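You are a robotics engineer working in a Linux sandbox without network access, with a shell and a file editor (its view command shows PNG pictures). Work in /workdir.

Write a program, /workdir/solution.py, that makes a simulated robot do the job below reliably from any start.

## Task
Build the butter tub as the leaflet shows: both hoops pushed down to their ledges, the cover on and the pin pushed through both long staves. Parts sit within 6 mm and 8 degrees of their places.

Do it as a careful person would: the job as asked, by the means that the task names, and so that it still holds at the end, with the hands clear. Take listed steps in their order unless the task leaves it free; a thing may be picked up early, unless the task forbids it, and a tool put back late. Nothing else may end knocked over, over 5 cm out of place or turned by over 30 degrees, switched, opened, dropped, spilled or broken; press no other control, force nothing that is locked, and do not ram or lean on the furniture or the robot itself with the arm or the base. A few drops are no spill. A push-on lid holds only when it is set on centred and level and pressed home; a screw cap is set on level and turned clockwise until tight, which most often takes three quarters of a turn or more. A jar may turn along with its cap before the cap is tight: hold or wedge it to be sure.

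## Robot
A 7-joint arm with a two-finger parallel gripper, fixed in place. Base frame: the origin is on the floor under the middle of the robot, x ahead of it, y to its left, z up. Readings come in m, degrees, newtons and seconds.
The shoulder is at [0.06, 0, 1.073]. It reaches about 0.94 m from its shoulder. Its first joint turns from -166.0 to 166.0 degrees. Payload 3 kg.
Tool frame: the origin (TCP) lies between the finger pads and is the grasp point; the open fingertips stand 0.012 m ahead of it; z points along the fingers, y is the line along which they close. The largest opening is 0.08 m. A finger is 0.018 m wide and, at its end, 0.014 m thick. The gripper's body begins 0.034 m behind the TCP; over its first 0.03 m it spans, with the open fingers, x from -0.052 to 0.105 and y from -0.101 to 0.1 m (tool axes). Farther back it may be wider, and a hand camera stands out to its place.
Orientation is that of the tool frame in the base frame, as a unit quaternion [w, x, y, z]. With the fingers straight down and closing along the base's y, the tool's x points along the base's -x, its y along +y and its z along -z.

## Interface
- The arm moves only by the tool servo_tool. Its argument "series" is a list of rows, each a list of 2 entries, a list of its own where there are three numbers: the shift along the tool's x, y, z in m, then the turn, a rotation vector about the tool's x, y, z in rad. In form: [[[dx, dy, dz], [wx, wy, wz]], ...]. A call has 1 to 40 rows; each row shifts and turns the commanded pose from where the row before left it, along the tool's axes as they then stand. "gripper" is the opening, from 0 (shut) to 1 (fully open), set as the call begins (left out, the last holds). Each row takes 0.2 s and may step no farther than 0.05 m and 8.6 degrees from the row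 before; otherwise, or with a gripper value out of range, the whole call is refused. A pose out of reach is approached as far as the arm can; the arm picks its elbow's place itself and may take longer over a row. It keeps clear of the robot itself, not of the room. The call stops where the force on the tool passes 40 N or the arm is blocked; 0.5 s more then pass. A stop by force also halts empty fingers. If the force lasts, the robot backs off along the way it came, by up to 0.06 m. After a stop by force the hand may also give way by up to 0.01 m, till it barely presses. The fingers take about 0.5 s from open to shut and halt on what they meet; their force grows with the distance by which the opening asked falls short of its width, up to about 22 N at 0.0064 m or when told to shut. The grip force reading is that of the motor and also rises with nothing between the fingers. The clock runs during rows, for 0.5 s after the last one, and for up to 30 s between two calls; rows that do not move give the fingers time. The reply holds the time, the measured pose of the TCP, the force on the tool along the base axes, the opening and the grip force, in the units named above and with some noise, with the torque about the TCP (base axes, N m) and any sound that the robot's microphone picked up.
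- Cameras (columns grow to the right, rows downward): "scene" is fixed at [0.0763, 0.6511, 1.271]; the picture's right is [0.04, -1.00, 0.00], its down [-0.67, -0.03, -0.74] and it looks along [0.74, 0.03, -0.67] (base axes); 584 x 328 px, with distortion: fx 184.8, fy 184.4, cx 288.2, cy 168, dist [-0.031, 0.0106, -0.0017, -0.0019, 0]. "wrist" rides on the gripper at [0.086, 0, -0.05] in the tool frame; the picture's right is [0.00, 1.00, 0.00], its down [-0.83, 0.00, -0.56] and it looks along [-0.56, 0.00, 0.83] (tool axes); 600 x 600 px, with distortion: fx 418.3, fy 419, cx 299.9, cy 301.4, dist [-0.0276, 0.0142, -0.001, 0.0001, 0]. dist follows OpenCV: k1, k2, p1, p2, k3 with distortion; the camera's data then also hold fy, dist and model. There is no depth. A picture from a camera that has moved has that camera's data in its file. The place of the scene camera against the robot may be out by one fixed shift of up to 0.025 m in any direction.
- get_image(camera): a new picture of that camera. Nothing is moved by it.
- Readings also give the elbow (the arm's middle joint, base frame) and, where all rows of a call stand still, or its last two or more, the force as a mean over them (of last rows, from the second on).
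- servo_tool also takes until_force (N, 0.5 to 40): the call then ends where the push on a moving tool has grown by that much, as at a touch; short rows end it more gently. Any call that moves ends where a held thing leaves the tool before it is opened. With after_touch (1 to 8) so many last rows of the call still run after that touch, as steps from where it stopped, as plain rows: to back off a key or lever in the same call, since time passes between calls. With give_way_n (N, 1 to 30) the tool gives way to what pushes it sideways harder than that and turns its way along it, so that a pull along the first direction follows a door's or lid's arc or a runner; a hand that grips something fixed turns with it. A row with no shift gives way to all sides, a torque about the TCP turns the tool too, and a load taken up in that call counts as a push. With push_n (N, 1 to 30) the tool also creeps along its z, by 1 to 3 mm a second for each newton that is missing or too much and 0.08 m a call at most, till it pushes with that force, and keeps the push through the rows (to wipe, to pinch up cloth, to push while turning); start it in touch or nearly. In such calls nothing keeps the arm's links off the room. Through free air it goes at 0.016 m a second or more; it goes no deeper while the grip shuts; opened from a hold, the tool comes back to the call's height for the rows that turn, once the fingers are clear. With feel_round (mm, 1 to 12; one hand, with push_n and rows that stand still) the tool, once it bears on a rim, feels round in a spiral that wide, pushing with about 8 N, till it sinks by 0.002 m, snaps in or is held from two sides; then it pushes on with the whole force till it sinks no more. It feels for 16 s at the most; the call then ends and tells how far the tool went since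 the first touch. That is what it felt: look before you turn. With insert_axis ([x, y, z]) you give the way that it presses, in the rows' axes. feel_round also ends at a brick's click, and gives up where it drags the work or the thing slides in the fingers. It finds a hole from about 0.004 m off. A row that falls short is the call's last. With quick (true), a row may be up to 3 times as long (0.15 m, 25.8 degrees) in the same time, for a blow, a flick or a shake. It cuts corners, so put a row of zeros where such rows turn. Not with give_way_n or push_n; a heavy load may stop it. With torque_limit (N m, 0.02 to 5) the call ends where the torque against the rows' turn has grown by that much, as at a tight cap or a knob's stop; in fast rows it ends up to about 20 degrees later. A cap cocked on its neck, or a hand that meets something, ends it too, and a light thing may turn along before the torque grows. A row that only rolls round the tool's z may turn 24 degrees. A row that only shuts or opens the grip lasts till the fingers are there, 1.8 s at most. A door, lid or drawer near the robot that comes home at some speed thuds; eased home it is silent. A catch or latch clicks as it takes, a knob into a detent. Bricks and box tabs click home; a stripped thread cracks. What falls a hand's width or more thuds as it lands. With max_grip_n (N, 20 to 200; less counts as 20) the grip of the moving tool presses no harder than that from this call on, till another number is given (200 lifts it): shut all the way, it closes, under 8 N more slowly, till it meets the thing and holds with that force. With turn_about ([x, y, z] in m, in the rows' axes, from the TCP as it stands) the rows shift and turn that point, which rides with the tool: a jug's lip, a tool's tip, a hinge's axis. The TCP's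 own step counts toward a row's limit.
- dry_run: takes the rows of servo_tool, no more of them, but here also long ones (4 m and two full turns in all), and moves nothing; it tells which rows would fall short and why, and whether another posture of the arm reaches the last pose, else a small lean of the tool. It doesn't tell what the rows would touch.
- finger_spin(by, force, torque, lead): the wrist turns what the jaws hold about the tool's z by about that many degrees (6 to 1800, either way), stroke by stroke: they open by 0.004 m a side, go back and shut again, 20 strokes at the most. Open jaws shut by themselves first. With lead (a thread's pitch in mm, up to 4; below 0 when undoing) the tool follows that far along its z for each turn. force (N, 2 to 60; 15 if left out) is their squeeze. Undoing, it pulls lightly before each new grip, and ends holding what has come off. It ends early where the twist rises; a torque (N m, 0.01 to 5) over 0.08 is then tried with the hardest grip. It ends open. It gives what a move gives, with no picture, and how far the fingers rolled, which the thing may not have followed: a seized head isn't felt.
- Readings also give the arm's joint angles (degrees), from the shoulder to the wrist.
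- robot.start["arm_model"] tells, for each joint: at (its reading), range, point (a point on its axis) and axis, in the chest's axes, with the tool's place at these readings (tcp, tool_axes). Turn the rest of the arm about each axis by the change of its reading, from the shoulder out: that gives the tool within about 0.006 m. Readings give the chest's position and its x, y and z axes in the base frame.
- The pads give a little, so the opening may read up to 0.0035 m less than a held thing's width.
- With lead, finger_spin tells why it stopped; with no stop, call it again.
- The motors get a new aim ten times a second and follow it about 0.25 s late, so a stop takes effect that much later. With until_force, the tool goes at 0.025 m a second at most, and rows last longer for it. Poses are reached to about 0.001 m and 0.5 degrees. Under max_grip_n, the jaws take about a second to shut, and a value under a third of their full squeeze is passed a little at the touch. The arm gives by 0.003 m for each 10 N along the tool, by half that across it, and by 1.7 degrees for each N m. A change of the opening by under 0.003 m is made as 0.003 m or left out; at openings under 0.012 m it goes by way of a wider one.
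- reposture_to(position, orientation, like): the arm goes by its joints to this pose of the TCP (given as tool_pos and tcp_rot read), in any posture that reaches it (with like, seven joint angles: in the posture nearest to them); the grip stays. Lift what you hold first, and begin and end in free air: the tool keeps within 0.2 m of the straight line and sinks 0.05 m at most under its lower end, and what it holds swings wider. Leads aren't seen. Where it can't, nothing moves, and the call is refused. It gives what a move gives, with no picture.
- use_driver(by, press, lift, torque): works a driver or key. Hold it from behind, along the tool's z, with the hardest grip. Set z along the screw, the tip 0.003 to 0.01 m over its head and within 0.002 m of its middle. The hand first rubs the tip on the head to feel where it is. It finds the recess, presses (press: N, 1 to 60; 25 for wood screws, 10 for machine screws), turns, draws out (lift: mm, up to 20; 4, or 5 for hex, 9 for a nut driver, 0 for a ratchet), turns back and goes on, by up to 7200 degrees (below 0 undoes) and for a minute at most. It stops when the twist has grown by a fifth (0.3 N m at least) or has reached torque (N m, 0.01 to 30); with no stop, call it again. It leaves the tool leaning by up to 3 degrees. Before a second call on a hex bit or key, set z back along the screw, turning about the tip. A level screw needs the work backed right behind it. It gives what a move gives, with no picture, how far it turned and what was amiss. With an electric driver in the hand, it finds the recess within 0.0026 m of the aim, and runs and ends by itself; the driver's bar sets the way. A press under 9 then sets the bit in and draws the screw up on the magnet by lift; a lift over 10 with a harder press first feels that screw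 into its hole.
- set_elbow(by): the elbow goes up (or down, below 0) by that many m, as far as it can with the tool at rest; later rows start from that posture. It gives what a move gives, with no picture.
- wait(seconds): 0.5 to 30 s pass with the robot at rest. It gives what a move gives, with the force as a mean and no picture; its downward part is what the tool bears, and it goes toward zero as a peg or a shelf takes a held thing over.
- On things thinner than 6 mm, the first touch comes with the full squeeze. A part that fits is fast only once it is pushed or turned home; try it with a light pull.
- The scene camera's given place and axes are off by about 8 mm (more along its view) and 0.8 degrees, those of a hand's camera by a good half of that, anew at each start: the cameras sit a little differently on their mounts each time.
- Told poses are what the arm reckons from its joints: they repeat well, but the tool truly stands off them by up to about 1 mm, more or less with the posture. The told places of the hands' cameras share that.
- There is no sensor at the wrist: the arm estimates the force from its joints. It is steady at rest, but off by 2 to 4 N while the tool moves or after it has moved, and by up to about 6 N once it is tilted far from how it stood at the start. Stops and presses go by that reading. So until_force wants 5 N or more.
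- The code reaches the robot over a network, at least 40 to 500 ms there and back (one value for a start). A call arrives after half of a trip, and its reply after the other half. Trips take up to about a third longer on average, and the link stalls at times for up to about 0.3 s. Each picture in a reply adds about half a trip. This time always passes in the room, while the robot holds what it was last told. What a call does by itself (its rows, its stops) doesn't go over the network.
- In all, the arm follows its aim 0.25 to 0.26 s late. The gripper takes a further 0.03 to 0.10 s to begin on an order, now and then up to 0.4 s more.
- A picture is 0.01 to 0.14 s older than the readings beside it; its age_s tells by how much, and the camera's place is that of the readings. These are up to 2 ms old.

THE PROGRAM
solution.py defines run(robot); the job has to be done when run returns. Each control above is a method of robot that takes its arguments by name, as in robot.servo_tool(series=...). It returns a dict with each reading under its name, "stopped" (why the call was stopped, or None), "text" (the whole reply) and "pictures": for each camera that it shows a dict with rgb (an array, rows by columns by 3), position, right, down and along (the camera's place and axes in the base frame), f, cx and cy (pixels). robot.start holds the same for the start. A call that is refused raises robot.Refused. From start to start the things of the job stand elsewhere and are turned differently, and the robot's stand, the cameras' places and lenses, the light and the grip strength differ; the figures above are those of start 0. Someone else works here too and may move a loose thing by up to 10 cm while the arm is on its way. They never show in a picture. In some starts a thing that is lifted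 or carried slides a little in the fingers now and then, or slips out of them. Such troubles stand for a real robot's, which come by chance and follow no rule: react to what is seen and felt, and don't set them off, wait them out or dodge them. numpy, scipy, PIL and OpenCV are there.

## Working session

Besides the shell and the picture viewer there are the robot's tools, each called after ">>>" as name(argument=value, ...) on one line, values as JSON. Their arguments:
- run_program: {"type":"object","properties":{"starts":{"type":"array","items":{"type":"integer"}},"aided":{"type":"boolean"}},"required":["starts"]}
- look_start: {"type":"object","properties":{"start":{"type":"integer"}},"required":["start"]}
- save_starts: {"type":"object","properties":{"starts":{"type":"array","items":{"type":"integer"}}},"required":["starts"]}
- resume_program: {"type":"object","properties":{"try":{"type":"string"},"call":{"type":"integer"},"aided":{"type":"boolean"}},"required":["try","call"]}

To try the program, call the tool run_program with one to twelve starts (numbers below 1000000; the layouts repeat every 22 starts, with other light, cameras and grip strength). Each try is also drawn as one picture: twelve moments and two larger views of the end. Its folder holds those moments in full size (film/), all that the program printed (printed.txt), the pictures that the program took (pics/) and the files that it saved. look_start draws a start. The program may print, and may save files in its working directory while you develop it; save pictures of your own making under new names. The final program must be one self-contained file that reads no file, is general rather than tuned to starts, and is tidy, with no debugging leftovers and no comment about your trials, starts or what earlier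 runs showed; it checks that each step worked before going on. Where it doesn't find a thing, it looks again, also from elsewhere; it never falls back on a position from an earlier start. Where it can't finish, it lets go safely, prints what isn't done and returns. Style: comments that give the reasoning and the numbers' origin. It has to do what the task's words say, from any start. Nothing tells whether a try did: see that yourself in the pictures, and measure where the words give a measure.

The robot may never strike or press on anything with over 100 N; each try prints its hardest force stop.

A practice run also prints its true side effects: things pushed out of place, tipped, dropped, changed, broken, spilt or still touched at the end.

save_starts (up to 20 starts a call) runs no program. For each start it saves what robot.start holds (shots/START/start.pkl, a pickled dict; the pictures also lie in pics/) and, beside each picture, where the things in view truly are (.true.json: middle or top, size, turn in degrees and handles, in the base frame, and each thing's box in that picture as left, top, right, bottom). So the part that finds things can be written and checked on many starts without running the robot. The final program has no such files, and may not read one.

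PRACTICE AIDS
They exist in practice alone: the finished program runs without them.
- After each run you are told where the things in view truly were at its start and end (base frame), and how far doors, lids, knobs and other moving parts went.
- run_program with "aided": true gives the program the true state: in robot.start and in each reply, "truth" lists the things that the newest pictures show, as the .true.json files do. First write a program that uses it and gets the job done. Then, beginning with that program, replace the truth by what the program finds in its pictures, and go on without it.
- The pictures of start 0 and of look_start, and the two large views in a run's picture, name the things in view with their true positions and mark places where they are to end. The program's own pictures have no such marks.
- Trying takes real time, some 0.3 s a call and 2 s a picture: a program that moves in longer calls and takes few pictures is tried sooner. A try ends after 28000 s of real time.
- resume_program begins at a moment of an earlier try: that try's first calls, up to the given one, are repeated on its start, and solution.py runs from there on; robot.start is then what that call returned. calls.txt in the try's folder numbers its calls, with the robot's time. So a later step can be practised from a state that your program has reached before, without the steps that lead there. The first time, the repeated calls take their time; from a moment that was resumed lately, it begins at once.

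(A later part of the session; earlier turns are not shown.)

```bash
cd /workdir/dev; cat src/60_motion.py; cat devkit.py
```

```text
# ------------------------------------------------------------------ moving the arm


class Trouble(Exception):
    """A step did not go as planned; the caller looks again and tries anew."""


class Arm:
    """The robot's controls in terms of poses in the base frame."""

    def __init__(self, robot):
        self.robot = robot
        self.mount = Mount()
        self.aim = np.eye(4)
        self.note(robot.start)

    def note(self, reply):
        w, x, y, z = reply["tcp_rot"]
        self.T = pose(Rotation.from_quat([x, y, z, w]).as_matrix(), reply["tool_pos"])
        self.q = np.array(reply["joint angles"]) * DEG
        self.opening = reply["finger_gap"]
        self.force = np.array(reply.get("mean force", reply["force"]))
        self.stopped = reply["stopped"]
        # Rows count from the commanded pose, which the tool follows to within 1 mm and 0.5 degrees.
        if self.stopped or np.any(np.greater(apart(self.aim, self.T), (1.6 * MM, 0.8 * DEG))):
            self.aim = self.T

    def call(self, control, aim, **arguments):
        try:
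            reply = getattr(self.robot, control)(**arguments)
        except self.robot.Refused as refusal:
            raise Trouble(f"{control} was refused: {refusal}") from refusal
        self.aim = aim
        self.note(reply)

    def servo(self, *goals, step=0.04, turn=8 * DEG, rest=0, **options):
        """Straight ways from goal to goal, in rows of 0.2 s, and so many rows at rest after them."""
        way = [self.aim]
        for goal in goals:
            way += list(between(way[-1], goal, step, turn))
        way = np.array(way + way[-1:] * rest)
        moves = inv(way[:-1]) @ way[1:]
        rows = np.stack([moves[:, :3, 3], to_rotvec(moves[:, :3, :3])], 1).round(7).tolist()
        for first in range(0, len(rows), 40):
            self.call("servo_tool", way[min(first + 40, len(rows))], series=rows[first:first + 40], **options)
            if self.stopped:
                break

    def grip(self, opening, **options):
        self.servo(rest=1, gripper=float(np.clip(opening / FULL_OPENING, 0, 1)), **options)

    def swing(self, q):
        """Go by the joints. Pieces of 80 degrees at most keep the tool on the way that was checked; refused ones are halved."""
        longest = 80 * DEG
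        while True:
            pieces = np.ceil(np.abs((q - self.q) * [1, 1, 1, 1, 1, 1, 0.5]).max() / longest + 1e-9)
            via = self.q + (q - self.q) / pieces
            T = tool_pose(via)
            x, y, z, w = Rotation.from_matrix(T[:3, :3]).as_quat().tolist()
            try:
                self.call("reposture_to", T, position=T[:3, 3].tolist(), orientation=[w, x, y, z],
                          like=(via / DEG).tolist())
            except Trouble:
                if longest < 15 * DEG:
                    raise
                longest /= 2
                continue
            if self.stopped or np.abs(self.q - via).max() > 0.5 * longest:
                raise Trouble(f"the arm did not swing as asked: {self.stopped}")
            if pieces == 1:
                return

    def feel(self, *goals, force=7, step=0.005):
        """Go gently till a touch; gives how far short of the last goal the tool has stopped."""
        self.servo(*goals, step=step, until_force=force)
        return apart(self.T, goals[-1])[0]

    def picture(self, with_fingers=False):
        # A picture may be 0.14 s older than its readings, so the hand has to be at rest.
        self.servo(rest=1)
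        return View(self.robot.get_image(camera="wrist")["pictures"]["wrist"], self.mount,
                    None if with_fingers else self.opening)


def room_on_way(q, tool, obstacles, far=0.03):
    """The least gap of the tool's boxes and the wrist's links over a run of postures."""
    boxes = np.concatenate([placed(tool_pose(q), tool), link_boxes(q)], -3)
    return gaps(boxes, obstacles, far).min()


def joint_line(a, b):
    n = int(np.ceil(np.abs(b - a).max() / (4 * DEG))) + 2
    return np.linspace(a, b, n)


def straight_way(q, goal, tool, obstacles, margin):
    """The postures of a straight servo move if it keeps the margin, or half the gap at its ends; else None."""
    way = follow(q, between(tool_pose(q), goal, 0.02, 8 * DEG))
    if way is None:
        return None
    ends = room_on_way(np.array([q, way[-1]]), tool, obstacles, 0.04)
    return way if room_on_way(way, tool, obstacles) >= min(margin, ends / 2, ends - 0.5 * MM) else None


def ways_up(q, tool, obstacles):
    """Postures that a straight move up from q reaches, lowest first; far out it also draws the hand in."""
    T = tool_pose(q)
    inward = unit((SHOULDER - T[:3, 3]) * [1, 1, 0])
    found = [q]
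    for rise in (0.05, 0.1, 0.16, 0.22, 0.3):
        for pull in (0, 0.35, 0.8, -0.4):
            way = straight_way(q, shifted(T, rise * (UP + pull * inward)), tool, obstacles, 0.01)
            if way is not None:
                found.append(way[-1])
                break
    return found


def route(start, goal, tool, obstacles):
    """A clear way between two postures: [] for a straight move, else the postures between which to swing."""
    way = straight_way(start, tool_pose(goal), tool, obstacles, 0.02)
    if way is not None and np.abs(way[-1] - goal)[3:].max() < 8 * DEG:
        return []
    ups, downs = ways_up(start, tool, obstacles), ways_up(goal, tool, obstacles)
    pairs = sorted(((i, j) for i in range(len(ups)) for j in range(len(downs))), key=sum)
    # The way may lead through a posture with the hand high, level and drawn in.
    high = np.array([(start[0] + goal[0]) / 2, -10 * DEG, 0, 95 * DEG, 0, 95 * DEG, (start[6] + goal[6]) / 2])
    routes = [[ups[i], downs[j]] for i, j in pairs] + [[ups[i], high, downs[j]] for i, j in pairs[::-1][:4]]
    rooms = []
    for stops in routes:
        rooms.append(min(room_on_way(joint_line(a, b), tool, obstacles, 0.05) for a, b in zip(stops, stops[1:])))
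        if rooms[-1] > 0.035:
            return stops
    return routes[np.argmax(rooms)] if max(rooms) > 0.015 else None


def travel(arm, q, goal, tool, obstacles):
    """Bring the tool to the goal pose in about the posture q."""
    stops = route(arm.q, q, tool, obstacles)
    if stops is None:
        raise Trouble("no clear way for the arm")
    if stops:
        if np.abs(stops[0] - arm.q).max() > 1e-6:
            arm.servo(tool_pose(stops[0]))
        for stop in stops[1:]:
            if not arm.stopped:
                arm.swing(stop)
    if not arm.stopped and np.any(np.greater(apart(arm.T, goal), (1.5 * MM, 1 * DEG))):
        arm.servo(goal)
    if arm.stopped or apart(arm.T, goal)[0] > 6 * MM:
        raise Trouble(f"the arm did not get there: {arm.stopped}")


def viewpoints(arm, eye, target, tool, obstacles, rolls=None):
    """Postures that put the camera at the eye, looking at the target, the nearest first."""
    look = unit(target - eye)
    base = axes(look, np.cross(eye - SHOULDER, UP))
    found = []
    for roll in np.arange(-180, 180, 20) * DEG if rolls is None else rolls:
        T = pose(base @ rot(2, roll), eye) @ inv(CAMERA)
        q = postures(T)
        if len(q):
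            cost = posture_cost(q) + 0.5 * np.abs((q - arm.q) * [1, 1, 1, 1, 1, 1, 0.6]).max(1)
            found.append((cost.min(), q[cost.argmin()], T))
    found.sort(key=lambda f: f[0])
    return (f for f in found if room_on_way(f[1], tool, obstacles) > 0.02)


def look(arm, eye, target, obstacles, rolls=None):
    """Take a picture from about this eye: nearer the robot or higher where it has to be. None if there is no way."""
    tool = hand_boxes(arm.opening)
    inward = unit((SHOULDER - eye) * [1, 1, 0])
    for pull, rise in ((0, 0), (0, 0.04), (0.05, 0), (0.05, 0.06), (0.1, 0), (0.1, 0.1), (0.16, 0.03), (0.24, 0.03)):
        for _, (_, q, T) in zip(range(2), viewpoints(arm, eye + pull * inward + rise * UP, target, tool, obstacles, rolls)):
            try:
                travel(arm, q, T, tool, obstacles)
            except Trouble:
                continue
            return arm.picture()
    return None


# ---- development only
import io, os, pickle, time, json
np.set_printoptions(precision=4, suppress=True, linewidth=170)
SH = {s.name: s for s in (SHORT, LONG, LIGHT_HOOP, DARK_HOOP, COVER, PIN, BOTTOM, BOARD)}


class Counted:
    def __init__(self, robot, n=0):
        self.r, self.n, self.start, self.Refused, self.last, self.truth = robot, n, robot.start, robot.Refused, robot.start, {}

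    def __getattr__(self, name):
        f = getattr(self.r, name)

        def g(**kw):
            out = f(**kw)
            self.n += 1
            self.last = out if 'clock' in out else self.last
            return out
        return g


class Saver(pickle.Pickler):
    def persistent_id(self, o):
        if isinstance(o, Shape) and o.name in SH: return ('shape', o.name)
        if isinstance(o, Counted): return ('robot', '')
        if isinstance(o, View): return ('view', '')
        if isinstance(o, type) and o.__name__ in globals() and globals()[o.__name__] is o and o.__module__ == Shape.__module__: return ('class', o.__name__)


def checkpoint(obj, robot, name=''):
    with open(f'cp_{robot.n}.pkl', 'wb') as f:
        Saver(f, 2).dump(obj)
    print('checkpoint', robot.n, name, 't=%.0f' % robot.last['clock'], 'cpu=%.0f' % time.process_time())


def restore(path, robot):
    class Loader(pickle.Unpickler):
        def persistent_load(self, k):
            return {'shape': lambda: SH[k[1]], 'robot': lambda: robot, 'view': lambda: None, 'class': lambda: globals()[k[1]]}[k[0]]()
    return Loader(open(path, 'rb')).load()


def describe(scene, p):
    T = inv(scene.board.T) @ p.T
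    return f"{p.shape.name} s{p.score:.2f} at {(apply(T, p.shape.middle) * 1e3).round(1)} base {p.middle.round(4)} tilt {np.degrees(np.arccos(np.clip(T[2, 2], -1, 1))):.1f} x.up {T[2, 0]:.2f}"


def err(arm, T):
    return f"err {((arm.T[:3, 3] - T[:3, 3]) * 1e3).round(2)} {(to_rotvec(arm.T[:3, :3] @ T[:3, :3].T) / DEG).round(2)} F {arm.force.round(1)} gap {arm.opening * 1e3:.1f} {arm.stopped}"


def trace(robot):
    """Log the main steps without any debugging in the program proper."""
    def t(): return '[%d t%.0f c%.0f]' % (robot.n, robot.last['clock'], time.process_time())
    def loc(scene, T, shape):
        m = apply(inv(scene.board.T) @ T, shape.middle) * 1e3
        return '(%.0f,%.0f,%.0f)' % tuple(m)
    def dT(A, B):
        D = inv(A) @ B
        return f"{(D[:3, 3] * 1e3).round(1)} {(to_rotvec(D[:3, :3]) / DEG).round(1)}"
    def wrap(cls, name, before=None, after=None):
        f = getattr(cls, name)
        def g(self, *a, **k):
            ctx = before(self, *a, **k) if before else None
            out = f(self, *a, **k)
            if after: after(self, ctx, out, *a, **k)
            return out
        setattr(cls, name, g)
    def b_make(job, move, goals):
        pl = move.plan[1].place if move.plan else None
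        print(t(), 'MOVE', move.part.shape.name, loc(job.scene, move.part.T, move.part.shape), 'up', move.part.T[2, :3].round(2), '->', 'slide' if pl is None else getattr(pl.name, 'name', pl.name), loc(job.scene, move.end, move.part.shape), 'c%.1f' % total_cost(move.plan))
    wrap(Job, 'make', b_make)
    wrap(Hand, 'take', lambda h, p, hold, v: print('  take w%.0f' % (hold.width * 1e3), 'at', (hold.grasp[:3, 3] * 1e3).round(0), 'way', hold.grasp[:3, 2].round(2), 'down %.2f' % (hold.T @ hold.grasp)[2, 2], 'shallow' * int(hold.shallow)))
    wrap(Arm, 'feel', None, lambda a, c, out, *g, **k: (a.stopped or out > 1.5e-3) and print('   feel short %.1f F' % (out * 1e3), a.force.round(1), str(a.stopped)[:50]))
    wrap(Hand, 'glance', None, lambda h, c, out, p, v: print('   glance', (apply(out, p.middle) - p.middle).round(4) * 1e3))
    wrap(Hand, 'measure', lambda h: h.grip, lambda h, c, out: print('   ' + t(), 'in hand gap %.1f' % (h.arm.opening * 1e3), bool(out), dT(c, h.grip)))
    wrap(Scene, 'update', lambda s, p, *a: p.T, lambda s, c, out, p, v, *a: (not out or p not in s.built.values() or p.shape not in STAVES or np.any(np.greater(apart(c, p.T), (0.002, 0.025)))) and print('   update', p.shape.name, out, 's%.2f' % p.score, len(v), dT(c, p.T)))
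    wrap(Scene, 'refit_tub', lambda s, *a: s.tub.T, lambda s, c, out, *a: print('   tub', out, 's%.2f' % s.tub.score, dT(c, s.tub.T)))
    wrap(Scene, 'search', None, lambda s, c, out, v: print(t(), 'SEARCH', len(v), 'missing', {k.name: s.missing(k) for k in KIT if s.missing(k)}, 'strays', len(s.strays)))
    def tops(s):
        return ' '.join('%d:%.2f(%.1f,%.1f)' % (k, p.score, *(apply(inv(groove_place(s, k).T) @ p.T, p.shape.height * UP)[:2] * 1e3)) for k, p in sorted((k, p) for k, p in s.built.items() if p.shape in STAVES))
    wrap(Scene, 'review_tub', None, lambda s, c, out, *a: print('  TUB doubt', out, tops(s)))
    wrap(Hand, 'push_hoop', None, lambda h, c, out, shape, sides: print('  ' + t(), 'PUSH', shape.name, sides[0], None if out is None else round(out * 1e3, 1)))
    wrap(Hand, 'enter', None, lambda h, c, out, *a: out or print('  ' + t(), 'ENTER FAILED'))
    wrap(Job, 'recover', None, lambda j, c, out: checkpoint(j, robot))
    wrap(Hand, 'straighten', lambda h, p, pl: print('  STRAIGHTEN', pl.name, dT(pl.T, p.T)))
    wrap(Arm, 'call', None, lambda a, c, out, ctl, aim, **k: a.stopped and 'changed b' not in str(a.stopped) and print('  ' + t(), 'STOP', ctl, a.force.round(1), a.stopped))
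    g = globals(); hp = g['held_pose']
    def held(*a):
        out = hp(*a); print('   held s%.2f' % (out.score if out else 0), end=''); return out
    g['held_pose'] = held
```

```bash
cd /workdir/dev; cat src/70_scene.py
```

```text
# ------------------------------------------------------------------ what stands where

KIT = {LONG: 2, SHORT: 8, LIGHT_HOOP: 1, DARK_HOOP: 1, COVER: 1, PIN: 1}
STAVES, HOOPS = (LONG, SHORT), (LIGHT_HOOP, DARK_HOOP)


def stave_for(k):
    """The kind of stave that belongs in the k-th of the ten places round the tub."""
    return SHORT if k % 5 else LONG


def below(z):
    return np.array([box((-2000, 2000), (-2000, 2000), (z / MM - 300, z / MM))])


def out_from_shoulder(points):
    return norm((points - SHOULDER)[..., :2], axis=-1)


class Scene:
    """The parts as last seen, and the ways to look at them."""

    def __init__(self, arm):
        self.arm = arm
        self.tub = self.board = self.leaflet = None
        self.surveyed = False
        self.loose = []             # parts that lie about
        self.built = {}             # parts in their places, by the place's name
        self.pushed = set()         # the kinds of hoop that were felt on their ledges
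        self.strays = np.zeros((0, 2, 3))       # edges of whatever else stands up from the table
        self.views = []             # pictures taken since the hand last touched anything
        # Till the table is known, the hand keeps above the height at which it started.
        self.unknown = below(min(arm.T[2, 3] - 0.04, SHOULDER[2] - 0.06))

    @property
    def floor(self):
        return self.tub.T[2, 3] - BOARD_THICKNESS

    @property
    def clutter(self):
        return np.concatenate([NO_BOXES] + [post(line, self.floor) for line in self.strays])

    def parts(self, *without):
        fixtures = [p for p in (self.tub, self.board, self.leaflet) if p]
        return [p for p in fixtures + self.loose + list(self.built.values()) if p not in without]

    def obstacles(self, *without):
        table = below(self.floor) if self.board else NO_BOXES
        return np.concatenate([ROBOT_BULK, table, self.unknown, self.clutter, boxes_of(self.parts(*without))])

    def missing(self, shape):
        return KIT[shape] - sum(p.shape is shape for p in self.parts())

    def on_board(self, *point):
        return apply(self.board.T, point)

    def look(self, eye, target, rolls=None):
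        view = look(self.arm, eye, target, self.obstacles(), rolls)
        if view:
            self.views.append(view)
        return view

    def find_tub(self):
        """Sweep the hand camera round from on high till it shows the tub's bottom."""
        tub = spot_tub(self.arm.picture())
        self.arm.servo(shifted(self.arm.T, max(0.03, SHOULDER[2] + 0.02 - self.arm.T[2, 3]) * UP))
        for reach, azimuth in [(r, a * DEG) for r in (0.55, 0.35, 0.75) for a in (20, 60, 100, -20, -60, -100)]:
            if tub.score > 0.55:
                break
            way = level_dir(azimuth)
            view = self.look(SHOULDER + 0.75 * reach * way + 0.16 * UP, SHOULDER + reach * way - 0.35 * UP)
            tub = spot_tub(view) if view else tub
        if tub.score <= 0.55:
            raise Trouble("the tub's bottom is not to be seen")
        self.tub = tub

    def find_board(self):
        """See the tub from several sides, which also shows how the camera sits on its mount; then find the board."""
        tub, mount = self.tub, self.arm.mount
        # The leaflet on its stand is the tallest thing near the work, at 0.26 m.
        self.unknown = below(tub.T[2, 3] + 0.265)
        inward = heading(SHOULDER - tub.middle)
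        sightings = []
        for side, lean, roll in ((0, 0.17, 0), (75, 0.15, 70), (-75, 0.15, -70), (0, 0.01, 130), (0, 0.06, -130)):
            eye = tub.middle + lean * level_dir(inward + side * DEG) + 0.35 * UP
            view = self.look(eye, tub.middle, (roll + np.array([0, -25, 25, -50, 50])) * DEG)
            own = view and spot_tub(view)
            if own and own.score > 0.5 and norm(own.middle - tub.middle) < 0.15:
                own.T = nearest_turn(own.T, (sightings[0][2] if sightings else own).T, 36 * DEG)
                sightings.append((0, view, own))
        if len(sightings) < 3:
            raise Trouble("the tub's bottom is not to be seen from enough sides")
        tub.T = sightings[0][2].T
        calibrate(mount, [tub], sightings)
        self.views = [view for _, view, _ in sightings]
        self.board = find_board(tub, self.views)
        if not self.board:
            raise Trouble("the board is not to be seen")
        tub.T = nearest_turn(tub.T, self.board.T, 36 * DEG)

    def recalibrate(self, views):
        """Many views of the racks and the tub fix the camera's mount to a few tenths of a millimetre."""
        for reaches in ((10, 7, 4, 2), (5, 3, 2)):
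            parts = [self.tub, self.board]
            sightings = [(k, view, rate(fit(Part(p.shape, p.T), [view], reaches=reaches, stiffness=LEVEL / 4), [view]))
                         for k, p in enumerate(parts) for view in views]
            calibrate(self.arm.mount, parts, [s for s in sightings if s[2].score > 0.3])

    def scan(self, stations):
        for eye, target in stations:
            self.look(self.on_board(*eye), self.on_board(*target))

    def survey(self):
        """Look over the whole board and find the kit's parts and all that stands about."""
        self.find_tub()
        self.find_board()
        self.scan(RIGHT_STATIONS)
        self.recalibrate(self.views)
        self.leaflet = find_leaflet(space_lines(self.views, self.floor, self.floor + 0.3)[0], self.board)
        if self.leaflet:
            self.unknown = below(self.floor + 0.2)      # a long stave may stand anywhere
        self.scan(STAVE_STATIONS)
        self.recalibrate(self.views)
        self.search(self.views)
        self.unknown, self.surveyed = NO_BOXES, True

    def search(self, views):
        """Find the missing parts in these views; what else stands up in them is kept as clutter."""
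        lines, votes = space_lines(views, self.floor - 4 * MM, self.floor + 0.3)
        near = (np.abs(apply(inv(self.board.T), lines.mean(1))[:, :2] - (-0.05, 0)) < (0.7, 0.35)).all(1)
        lines, votes = lines[near], votes[near]
        for shape in (LIGHT_HOOP, DARK_HOOP, COVER):
            if self.missing(shape):
                for x in (0.3, -0.3):
                    part = find_flat(shape, views, self.parts(), self.on_board(x, 0, 0), 0.38, self.floor)
                    if part:
                        self.loose.append(part)
                        break
        wanted = self.missing(LONG) + self.missing(SHORT)
        if wanted > 0:
            x, y = np.meshgrid(np.arange(-0.66, 0.36, 0.003), np.arange(-0.26, 0.26, 0.003))
            grid = np.float32(apply(self.board.T, np.dstack([x, y, 0 * x])))
            self.loose += find_staves(lines, views, self.parts(), self.floor, grid, wanted)
        if self.missing(PIN):
            self.loose += filter(None, [find_pin(lines, views, self.parts(), self.floor)])
        odd = (votes >= 3) & (lines[..., 2].max(1) > self.floor + 0.025) & unexplained(lines, self.parts(), 6 * MM)
        unseen = sum(view.shows(self.strays.mean(1)) for view in views) < 4
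        self.strays = np.concatenate([lines[odd], self.strays[unseen & unexplained(self.strays, self.parts(), 6 * MM)]])

    def review(self, views):
        """Bring the known parts up to date with these views, forget those that have gone, and seek the missing."""
        near = showing(views, self.tub.middle + 0.1 * UP, 7)
        if len(near) > 2:
            for k in self.review_tub(near, 0.2):
                if LIGHT_HOOP not in self.built:        # staves within a hoop cannot go anywhere
                    self.forget(self.built[k])
        for part in self.loose + [self.built[shape] for shape in (COVER, PIN) if shape in self.built]:
            near = showing(views, part.middle, 6)
            if len(near) > 2 and not self.update(part, near, 0.36):
                self.forget(part)
        if len(views) > 2 and any(self.missing(shape) for shape in KIT):
            self.search(views)
        self.sort_out()

    def review_tub(self, views, least):
        """Refit the tub, its staves and its hoops; gives the places of the staves that the views do not bear out."""
        found, doubtful = self.refit_tub(views), []
        for k in range(10):
            shape, stave = stave_for(k), self.built.get(k)
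            if stave or self.missing(shape):
                cover = near_boxes(self.tub, views, solid(self.parts(stave)))
                fits = [rate(fit(Part(self.crown(k), groove_place(self, k, lean).T), views, cover, (5, 3, 2), SLIDING), views, cover)
                        for lean in (0, 2, -2, -4, -6, -8)]
                # An empty place scores about 0.1, a stave 0.4 to 0.8. Most staves stand upright.
                crown = max(fits, key=lambda f: f.score + 0.1 * (f is fits[0]))
                if crown.score > (least if stave else 0.4):
                    self.built[k] = stave = stave or Part(shape, crown.T)
                    stave.T, stave.score = crown.T, crown.score
                elif stave and crown.shown > 150:
                    doubtful.append(k)
        for shape in self.pushed:
            hoop = self.built[shape]
            hoop.T = self.tub.T @ pose(p=HOME[shape] * UP)
            hoop.T = self.refit(hoop, views, (3, 2), SLIDING).T
        if not self.refit_tub(views) and not found:
            raise Trouble("the tub is not to be seen")
        return doubtful

    def sort_out(self):
        """Parts that have come to their places count as built, and those that have left them as loose."""
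        others = self.loose + [self.built.pop(shape) for shape in (COVER, PIN) if shape in self.built]
        self.loose = []
        for part in others:
            name = place_of(self, part)
            if name is None or name in self.built:
                self.loose.append(part)
            else:
                self.built[name] = part

    def forget(self, part):
        self.loose = [p for p in self.loose if p is not part]
        self.built = {name: p for name, p in self.built.items() if p is not part}

    def rise(self):
        """Go up out of the work, and keep above it: a long stave may stand anywhere now."""
        self.views = []
        if self.arm.T[2, 3] < self.floor + 0.2:
            self.arm.feel(shifted(self.arm.T, (self.floor + 0.22 - self.arm.T[2, 3]) * UP), force=12, step=0.02)
        self.unknown = below(self.floor + 0.2)

    def look_round(self, point, wide=0.13):
        """Look at a place from all sides, from above anything that may stand there now."""
        self.rise()
        middle = np.r_[point[:2], self.floor + 0.02]
        start = heading(self.arm.T[:3, 3] - middle)
        for k in range(7):
            way = level_dir(start + k * 2 * np.pi / 7)
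            self.look(middle + wide * way + 0.31 * UP, middle + 0.25 * wide * way)
        self.review(self.views)
        self.unknown = NO_BOXES

    def look_into_tub(self):
        """Three pictures from above, which show the tops of all the staves; once there are hoops, more from the side."""
        top = self.tub.T[:3, 3] + SHORT_TOP * UP
        start, wide = heading(self.arm.T[:3, 3] - top), 0.14 if self.pushed else 0.09
        eyes = [top + wide * level_dir(start + k * 120 * DEG) + 0.21 * UP for k in range(3)]
        return list(filter(None, (self.look(eye, top - 0.02 * UP) for eye in eyes)))

    def look_everywhere(self):
        self.rise()
        self.scan(RIGHT_STATIONS + STAVE_STATIONS)
        self.review(self.views)
        self.unknown = NO_BOXES

    def inspect(self, part, count=2, distance=0.22):
        """Take close pictures of a part from sides that show much of it and lie well apart."""
        ways = np.array([np.cos(e) * level_dir(a) + np.sin(e) * UP
                         for e in (48 * DEG, 68 * DEG) for a in np.arange(10) * 36 * DEG])
        eyes = part.middle + distance * ways
        points, cover = apply(part.T, part.shape.points[::4]), boxes_of(self.parts(part, self.board, self.tub))
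        merit = np.array([1 - hidden(eye, points, cover).mean() for eye in eyes])
        merit += 0.4 * np.abs(ways @ part.T[:3, 0]) * (part.shape in STAVES) - 8 * np.maximum(0, out_from_shoulder(eyes) - 0.7)
        views = []
        for _ in range(count + 3):
            spread = np.min([angle_between(ways, v.eye - part.middle) for v in views] + [np.full(len(ways), 45 * DEG)], 0)
            k = np.argmax(merit + 1.5 * spread - 0.4 * norm(eyes - self.arm.T[:3, 3], axis=1))
            merit[k] = -np.inf
            views += filter(None, [self.look(eyes[k], part.middle)])
            if len(views) == count:
                break
        return views

    def refit(self, part, views, reaches=(5, 3, 2, 2), stiffness=LOOSE):
        """A copy of the part fitted to the views, with the other parts in the way."""
        cover = near_boxes(part, views, solid(self.parts(part)))
        return rate(fit(Part(part.shape, part.T), views, cover, reaches, stiffness), views, cover)

    def stand_under(self, shape, T):
        """The height of what an upright stave stands on. Its steps look alike, so pictures alone may miss it by 3 mm."""
        foot = T[:3, 3]
        if shape not in STAVES or T[2, 2] < np.cos(8 * DEG):
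            return None
        in_tub = norm((foot - self.tub.T[:3, 3])[:2]) < 0.07
        height = self.floor + BOARD_THICKNESS * within(apply(inv(self.board.T), foot), BOARD_AREA) + GROOVE_FLOOR * in_tub
        return height if abs(foot[2] - height) < 7 * MM else None

    def update(self, part, views, least=0.42):
        """Fit a part anew from where it was; False if the views do not bear it out there or close by."""
        cover = near_boxes(part, views, solid(self.parts(part)))

        def attempt(T, reaches):
            stand = self.stand_under(part.shape, T)
            if stand is None:
                return rate(fit(Part(part.shape, T), views, cover, reaches), views, cover)
            return rate(fit(Part(part.shape, shifted(T, (stand - T[2, 3]) * UP)), views, cover, reaches, STANDING), views, cover)

        fits = [attempt(part.T, (3, 2, 2)), attempt(part.T, (10, 7, 4, 3, 2, 2))]
        if max(f.score for f in fits) < 0.66:
            steps = [d * MM * axis for axis in part.T[:3, :3].T for d in (-7, 7)]
            steps += [d * MM * part.T[:3, 0 if part.shape is COVER else 2] for d in (-28, -16, 16, 28)]
            fits += [attempt(shifted(part.T, step), (8, 5, 3, 2, 2)) for step in steps]
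        # Of two poses that fit about as well, the one nearer to the old pose is the likelier.
        best = max(fits, key=lambda f: f.gain - 0.02 * f.shown * min(norm(f.middle - part.middle) / (2 * MM), 2))
        if part.shape in STAVES and part in self.loose and len(views) > 1:
            turned = best_turn(best, views, cover)
            best = turned if turned.gain > 1.1 * best.gain else best
        if best.score > least:
            part.T, part.score = best.T, best.score
        # A part that the others hide cannot be said to have gone.
        return best.score > least or fits[0].shown < 60 * len(views)

    def crown(self, k):
        return crown_shape(stave_for(k), tuple(side for side in (-1, 1) if (k + side) % 10 not in self.built))

    def whole_tub(self):
        """The tub's bottom and what shows of the parts on it, as one part. A hoop counts once it is down."""
        own = inv(self.tub.T)
        parts = {name: p for name, p in self.built.items() if name not in HOOPS or name in self.pushed}
        edges = [carried(own @ p.T, (self.crown(name) if p.shape in STAVES else p.shape).edges) for name, p in parts.items()]
        return Part(Shape("tub", edges + [BOTTOM.edges], BOTTOM.boxes, placed(own, solid([self.tub, *parts.values()]))), self.tub.T)

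    def refit_tub(self, views, cover=NO_BOXES):
        """The tub slides on the board at a nudge, and what is built on it goes along. False if it is not found.

        A single view cannot tell how it is turned; with several it is sought farther off as well.
        """
        whole = self.whole_tub()
        cover = np.concatenate([cover, near_boxes(whole, views, solid(self.loose))])

        def attempt(T):
            stiffness = SLIDING * [1, 1, 1, 1, 1, 1 if len(views) > 1 else 1e4]
            return rate(fit(Part(whole.shape, T), views, cover, (5, 4, 3, 2, 2), stiffness), views, cover)

        tub = attempt(whole.T)
        if tub.shown < 400:
            return True
        if tub.score < 0.3 and len(views) > 1:
            tub = max([tub] + [attempt(T) for T in slid_poses(whole, views)], key=lambda p: p.score)
        self.tub.score = tub.score
        if tub.score < 0.22 or (len(views) == 1 and norm(tub.middle - whole.middle) > 3 * MM):
            return False
        for part in self.built.values():
            part.T = tub.T @ inv(self.tub.T) @ part.T
        self.tub.T = tub.T
        return True

    def check(self, part):
        """Look closely at a part, unless that has just been done; if it has gone, look for it."""
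        close = [v for v in self.views if norm(v.eye - part.middle) < 0.28 and angle_between(v.T[:3, 2], part.middle - v.eye) < 15 * DEG]
        views = close if len(close) > 1 else self.inspect(part)
        if len(views) < 2 or not self.update(part, views):
            self.look_round(part.middle)
            raise Trouble(f"the {part.shape.name} was not where it had been seen")
        return views


def post(line, floor):
    """A box from the table up to a line in space."""
    way = (line[1] - line[0]) * [1, 1, 0]
    half = norm(way) / 2 / MM + 3
    return placed(pose(rot(2, heading(way)), (*line.mean(0)[:2], floor)),
                  np.array([box((-half, half), (-3, 3), (0, (line[:, 2].max() - floor) / MM + 2))]))


# Eye and target in the board's frame. These show the leaflet's stand and what lies right of the tub.
RIGHT_STATIONS = ([((x, -0.08, 0.39), (0.9 * x, 0.16, 0.03)) for x in (0.0, 0.15, 0.3, 0.45)]
                  + [((x, -0.2, 0.36), (0.9 * x + 0.05, -0.1, 0)) for x in (0.55, 0.42)]
                  + [((x, -0.26, 0.37), (x + 0.03, -0.08, 0)) for x in (0.28, 0.12)])
# Slanting views from the front and along the racks, which show standing
# staves, and views from above. Neighbours are some 0.13 m apart, so that each place is in five or more of them.
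STAVE_STATIONS = ([((x, -0.34, 0.31), (x - 0.02, -0.06, 0.02)) for x in (0.0, -0.14, -0.28, -0.42)]
                  + [((-0.58, -0.22, 0.33), (-0.42, -0.06, 0.02))]
                  + [((x, -0.1, 0.37), (x - 0.03, -0.04, 0)) for x in (-0.52, -0.39, -0.26, -0.13)]
                  + [((-0.06, 0.0, 0.3), (-0.28, 0.0, 0.02))]
                  + [((x, 0.06, 0.35), (x - 0.03, 0.05, 0)) for x in (-0.18, -0.31, -0.44)]
                  + [((-0.5, 0.0, 0.31), (-0.26, 0.0, 0.02))])
```

```bash
cd /workdir/dev; cat src/80_grasps.py
```

```text
# ------------------------------------------------------------------ grasps, and plans to move a part

PLAY = 4.5 * MM         # room between each finger and the part as the hand comes in
RELEASE = 2.5 * MM      # the same as it lets go
FINGER_ROOM, BODY_ROOM = 1.2 * MM, 2.5 * MM
STAND_OFF = 0.055
GROOVE_FLOOR, GROOVE_RADIUS = 5 * MM, 56 * MM


class Grasps:
    """Ways to hold a shape: tool poses in its frame, widths between the fingers, and what speaks against each.

    Grasps of one family differ only in depth. A shallow one is made with the fingertips on the table.
    """

    def __init__(self, T, width, cost, family, shallow):
        self.T, self.width, self.cost, self.family, self.shallow = T, width, cost, family, shallow

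    def __len__(self):
        return len(self.T)

    def __getitem__(self, which):
        return Grasps(*(column[which] for column in vars(self).values()))

    def hands(self, play):
        """The hand's boxes in the tool frame for each grasp."""
        spread = np.concatenate([fingers(2.0) - fingers(0.0), 0 * HAND])
        return hand_boxes(0.0) + spread * (opening_for(self.width, play) / 2)[:, None, None, None]


def opening_for(width, play):
    # The jaws reach openings under 12 mm only by way of a wider one.
    return np.maximum(width + 2 * play, 12.5 * MM)


def grasps_from(shape, table):
    """Grasps from rows of (TCP in mm, way in, closing line, width in mm, cost, family, shallow).

    The camera may be on either side; it should see the part's length, so that a slip can be measured.
    """
    tcp, way, closing, width, cost, family, shallow = (np.array(column * 2) for column in zip(*table))
    side = np.repeat([1, -1], len(table))
    T = pose(axes(way, side[:, None] * np.cross(closing, way)), tcp * MM)
    if shape in STAVES or shape is PIN:
        spine = apply(inv(T @ CAMERA), np.linspace(0, 2 * shape.middle[2], 16)[:, None] * UP)
        u = np.clip(spine[..., :2] / np.maximum(spine[..., 2:], 1e-3), -0.68, 0.68)
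        cost = cost + 1.5 * np.exp(-norm(np.ptp(u, axis=1), axis=1) / 0.2)
    grasps = Grasps(T, width * MM, cost, 2 * family + (side > 0), shallow)
    return grasps[gaps(placed(T, HAND), shape.boxes, 0.004).min(1) > 2.5 * MM]


def edge_grasps(shape, roll):
    """The pads close on the stave's outer corners, their line turned by roll about its length.

    They have to reach past those corners, since the bevels squeeze out of the grip.
    """
    top = shape.height / MM
    spots = [(22, 10.9, 42.1), (40, 10.9, 42.1), (67, 8, 40.2), (76, 8, 40.2), (85, 8, 40.2)]
    spots += [(z, 5.2, 38.4) for z in np.arange(108, top - 8, 14)]
    table = []
    for family, ((z, x, width), angle, side) in enumerate(product(spots, (0, 20, 35, 44, 52, 60, 70, 80, 90, 102, 115), (1, -1))):
        sin, cos = np.sin(angle * DEG), np.cos(angle * DEG)
        way = rot(2, roll) @ (side * sin, 0, -cos)
        deepest = 12 * sin + 9 * abs(cos)
        # One pad bites more than the middle and one less. Rolled by about 18 degrees,
        # the one on the inner face's side of the corner may lie flat on its bevel.
        lever = 20 * abs(np.sin(roll))
        spare = min(lever, (x - 2) * (side > 0 and abs(roll) > 11.5 * DEG) - lever)
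        for least in [b for b in (1, 2, 3, 4.5, 6.5, 9) if b < deepest + spare - 1 and angle > 30] + [deepest + spare]:
            if least > 0.9:
                tcp = np.array([x, 0, z]) - (deepest + spare - least) / max(sin, 0.1) * way
                cost = 0.3 + 0.8 * np.exp(-least / 2.5) + 0.025 * min(abs(roll) / DEG, 10) + 0.005 * abs(z - 0.5 * top)
                table.append((tcp, way, rot(2, roll)[:, 1], width * np.cos(roll), cost, family, least < 6))
    return table


def face_grasps(shape):
    """The outer pad has to cover the crown of the stave's arc, so it may be 7.5 mm off the middle at most.

    The deeper the stave is in the fingers, the farther it can slide before it falls.
    """
    top = shape.height / MM
    spots = [(top - 4, 8), (top - 8, 8), (top - 14, 8), (top - 29, 8 if top > 150 else 11), (76, 11), (32, 14)]
    spots += [(125, 8)] * (top > 150)
    table = []
    for (z, width), angle, y in product(spots, (0, 6, 12, 20, 35, 50, 65, 78, 90, 110), (-7.5, -4, 0, 4, 7.5)):
        for side in (1, -1) if angle else (1,):
            way = np.array([0, side * np.sin(angle * DEG), -np.cos(angle * DEG)])
            cost = 0.004 * y * y + 0.005 * angle + 0.003 * max(0, top - 30 - z) + np.exp((z - top) / 12)
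            table.append(((width / 2, y, z), way, (1, 0, 0), width, cost, 1000 + len(table), False))
    return table


def hoop_grasps(shape):
    """The wall is pinched by its upper part, so that the rest can go over the staves."""
    table = []
    for family, lean in enumerate(np.array([0, -15, 15, -30, 30, -45, 45]) * DEG):
        way = rot(0, lean) @ -UP
        tip = np.array([shape.radius / MM, 0, 9 + 9 * abs(np.sin(lean))])
        table.append((tip - 12 * way, way, (1, 0, 0), 5.1, 0.02 * abs(lean) / DEG, family, False))
    return table


def cover_grasps():
    table = []
    for x, lean in product((0, -12, 12, -24, 24), np.array([0, -15, 15, -30, 30, -45, 45]) * DEG):
        way = rot(1, lean) @ -UP
        tip = np.array([x, 0, 19.5 + 9 * abs(np.sin(lean))])
        table.append((tip - 12 * way, way, (0, 1, 0), 14.8, 0.01 * abs(x) + 0.015 * abs(lean) / DEG, len(table), False))
    return table


def pin_grasps():
    """By the head, to push it home, best with the hand leaning so that the camera looks ahead; by the shaft, to lay it elsewhere."""
    table = []
    for family, ((z, width), angle) in enumerate(product(((160, 19.8), (125, 10), (90, 10), (55, 10)), (45, 52, 60, 75, 90, 110, 130))):
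        sin, cos = np.sin(angle * DEG), np.cos(angle * DEG)
        way = np.array([sin, 0, -cos])
        for bite in (3, 5, 8, 11):
            tcp = z * UP - (12 * sin + 9 * abs(cos) - bite) / sin * way
            table.append((tcp, way, (0, 1, 0), width, 0.9 * np.exp(-bite / 3) + 0.008 * abs(angle - 50), family, bite < 7))
    return table


@lru_cache(maxsize=None)
def grasps_of(shape, rolls=()):
    if shape in STAVES:
        table = edge_grasps(shape, 0.0) + face_grasps(shape)
        for k, roll in enumerate(rolls, 1):
            table += [(*row[:5], row[5] + 2000 * k, row[6]) for row in edge_grasps(shape, roll * DEG)]
        return grasps_from(shape, table)
    return grasps_from(shape, cover_grasps() if shape is COVER else pin_grasps() if shape is PIN else hoop_grasps(shape))


def grasps_for(part):
    """A lying stave also gets grasps with a more level closing line, so that both fingers can get low."""
    x, y, z = part.T[2, :3]
    if part.shape not in STAVES or abs(z) > 0.9 or abs(y) > abs(x):
        return grasps_of(part.shape)
    level = int(round(np.clip(np.arctan(y / x) / DEG, -20, 20)))
    return grasps_of(part.shape, tuple(roll for roll in (level, level - np.sign(level) * 4, level - np.sign(level) * 8)
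                                       if roll * level > 0 and (roll == level or abs(roll) > 3)))


def alike(shape, T):
    """The poses in which the part looks the same."""
    if shape in STAVES:
        return [T]
    if shape is PIN:        # its x points down, or nearly
        T = pose(axes(T[:3, 2], (1e-3, 0, -1)), T[:3, 3])
        return [T @ pose(rot(2, angle * DEG)) for angle in (0, -25, 25, -50, 50)]
    count = 2 if shape is COVER else 24
    return [T @ pose(rot(2, 2 * np.pi * k / count)) for k in range(count)]


def hand_room(tools, hands, obstacles):
    """For each tool pose, how much more room than they need the fingers and the rest of the hand have."""
    boxes = hands @ np.swapaxes(tools[:, None, :3, :3], -1, -2)
    boxes[..., 3, :] += tools[:, None, :3, 3]
    boxes[..., 4, :] = hands[..., 4, :]
    room = gaps(boxes, obstacles, 0.016)
    return np.minimum(room[:, :6].min(1) - FINGER_ROOM, (room[:, 6:].min(1) - BODY_ROOM) / 3)


class Hold:
    """The hand on a part at one pose: the way by which it comes or goes empty, and the way that it goes laden."""

    def __init__(self, T, grasps, k, way, laden, cost):
        self.T, self.index, self.way, self.laden, self.cost = T, k, way, laden, cost
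        self.grasp, self.width, self.shallow = grasps.T[k], grasps.width[k], grasps.shallow[k]
        self.place = self.q_empty = self.q_laden = None

    def check(self, obstacles):
        """Find a posture from which the arm can go both ways, and add its cost."""
        tool = self.T @ self.grasp
        for q in postures(tool)[::7][:4]:
            ways = []
            for offsets in ([self.way], self.laden):
                stops = [tool] + [shifted(tool, offset) for offset in offsets]
                ways.append(follow(q, np.concatenate([between(a, b, 0.025, 1) for a, b in zip(stops, stops[1:])])))
            if all(way is not None for way in ways) and gaps(link_boxes(np.concatenate([[q]] + ways)), obstacles).min() > 0.012:
                self.q_empty, self.q_laden = ways[0][-1], ways[1][-1]
                self.cost += posture_cost(q)
                return
        self.cost = np.inf


def holds(T, grasps, play, laden, obstacles, squeeze=0.0):
    """The grasps of a part at T that leave the hand room, also on its way; laden lists offsets, the nearest first.

    Once a part is in the hand there is no choice of grasp, and the hand may squeeze by more closely.
    """
    tools, hands = T @ grasps.T, grown(grasps.hands(play), -squeeze)
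    # The flange, 0.207 m behind the TCP, gets no farther than 0.8 m from the shoulder.
    live = np.flatnonzero((tools[:, 2, 2] < 0.1) & (norm(apply(tools, [(0, 0, -0.207)])[:, 0] - SHOULDER, axis=1) < 0.8))
    room = np.full(len(tools), -1.0)
    room[live] = hand_room(tools[live], hands[live], obstacles)
    live = np.flatnonzero(room > 0)
    live = live[np.lexsort((grasps.cost[live], grasps.family[live]))]
    live = live[np.unique(grasps.family[live], return_index=True)[1]]
    for start, end in zip([np.zeros(3)] + laden, laden):
        for share in (0.4, 1):
            live = live[hand_room(shifted(tools[live], start + share * (end - start)), hands[live], obstacles) > 0]
    found = []
    back = -tools[:, :3, 2]
    rising = unit(UP - tools[:, 2:3, 1] * tools[:, :3, 1])
    for way in (back, unit(back + rising), rising):
        along = room[live]
        for distance in (0.008, 0.02, 0.035, STAND_OFF):
            along = np.minimum(along, hand_room(shifted(tools[live], distance * way[live]), hands[live], obstacles))
        found += [Hold(T, grasps, k, STAND_OFF * way[k], laden, 0.9 * np.exp(-r / (1.3 * MM)))
                  for k, r in zip(live, along) if r > 0]
        live = live[along <= 0]
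    return found


def way_out(part, others):
    """A straight way by which the part comes free of the others, as near to straight up as can be, or None."""
    if part.shape is PIN and clash(part, [p for p in others if p.shape is LONG]):
        return 0.16 * part.T[:3, 2]
    fixed = solid(others)
    ways = [UP] + [rot(2, a * DEG) @ rot(1, e * DEG) @ UP for e in (20, 45, 70) for a in range(0, 360, 45)]
    if abs(part.T[2, 2]) > 0.9:
        ways.insert(0, part.T[:3, 2] * np.sign(part.T[2, 2]))
    least = min(gaps(placed(part.T, part.shape.core), fixed).min(), 0) - 0.5 * MM
    for way in ways:
        steps = np.arange(3, 61, 3)[:, None] * MM * way
        if gaps(placed(shifted(part.T, steps), part.shape.core), fixed).min() > least:
            return 0.06 * way
    return None


@dataclass(eq=False)
class Place:
    """Where a part may go, and how it gets there."""

    frame: Part                 # the tub or the board
    local: np.ndarray           # the part's pose in that frame
    offsets: list               # the offsets in that frame by which it comes, the last first
    cost: float = 0.0
    name: object = None
    slack: float = 4 * MM       # how far short of its place the part may be let go
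    beyond: float = 4 * MM      # how far past its place it may go in search of a touch
    force: float = 6.0          # the push at which it ends; the arm cannot feel less
    watched: bool = False       # whether the hand stops to look at each of the offsets
    squeeze: float = 0.0        # by how much the hand's margins are cut

    @property
    def T(self):
        return self.frame.T @ self.local

    @property
    def entry(self):
        return [self.frame.T[:3, :3] @ offset for offset in self.offsets]


def drops(shape, grasps, places, obstacles, squeeze=0.0):
    """The holds in which the hand can bring a part to one of the places and let go."""
    found = []
    for place in places:
        for T in alike(shape, place.T):
            for hold in holds(T, grasps, RELEASE, place.entry, obstacles, max(squeeze, place.squeeze)):
                hold.place = place
                hold.cost += place.cost
                found.append(hold)
    return found


def cheapest(sides, obstacles):
    """One hold from each list, all with the same grasp, of least cost; postures are sought only for hopeful ones."""
    def hope(hold):
        return hold.cost + 0.1 * (hold.q_empty is None)

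    groups = {}
    for k, side in enumerate(sides):
        for hold in sorted(side, key=hope):
            groups.setdefault(hold.index, [[] for _ in sides])[k].append(hold)
    groups = [group for group in groups.values() if all(group)]
    for _ in range(500 * bool(groups)):
        group = min(groups, key=lambda g: sum(hope(side[0]) for side in g))
        if any(side[0].cost == np.inf for side in group):
            break
        fresh = [side for side in group if side[0].q_empty is None]
        if not fresh:
            return [side[0] for side in group]
        fresh[0][0].check(obstacles)
        fresh[0].sort(key=hope)
    done = [[min(side, key=lambda h: np.inf if h.q_empty is None else h.cost) for side in group] for group in groups]
    done = [pair for pair in done if all(hold.q_empty is not None for hold in pair)]
    return min(done, key=total_cost, default=None)


def total_cost(plan):
    return sum(hold.cost for hold in plan) if plan else np.inf


def picks(part, others, obstacles):
    """The holds in which the hand can take the part and lift it free, and the grasps that they index."""
    lift = way_out(part, others)
    grasps = grasps_for(part)
    found = [] if lift is None else [hold for T in alike(part.shape, part.T)
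                                     for hold in holds(T, grasps, PLAY, [lift], obstacles)]
    used, indices = np.unique([hold.index for hold in found], return_inverse=True)
    grasps = grasps[used.astype(int)]
    grasps.family = np.arange(len(grasps))
    for hold, index in zip(found, indices):
        hold.index = index
        hold.cost += grasps.cost[index]
        for failed in part.failed:
            distance, angle = apart(part.T @ failed, hold.T @ hold.grasp)
            hold.cost += 1.5 * np.exp(-distance / 0.02 - angle / (40 * DEG))
    return found, grasps
```

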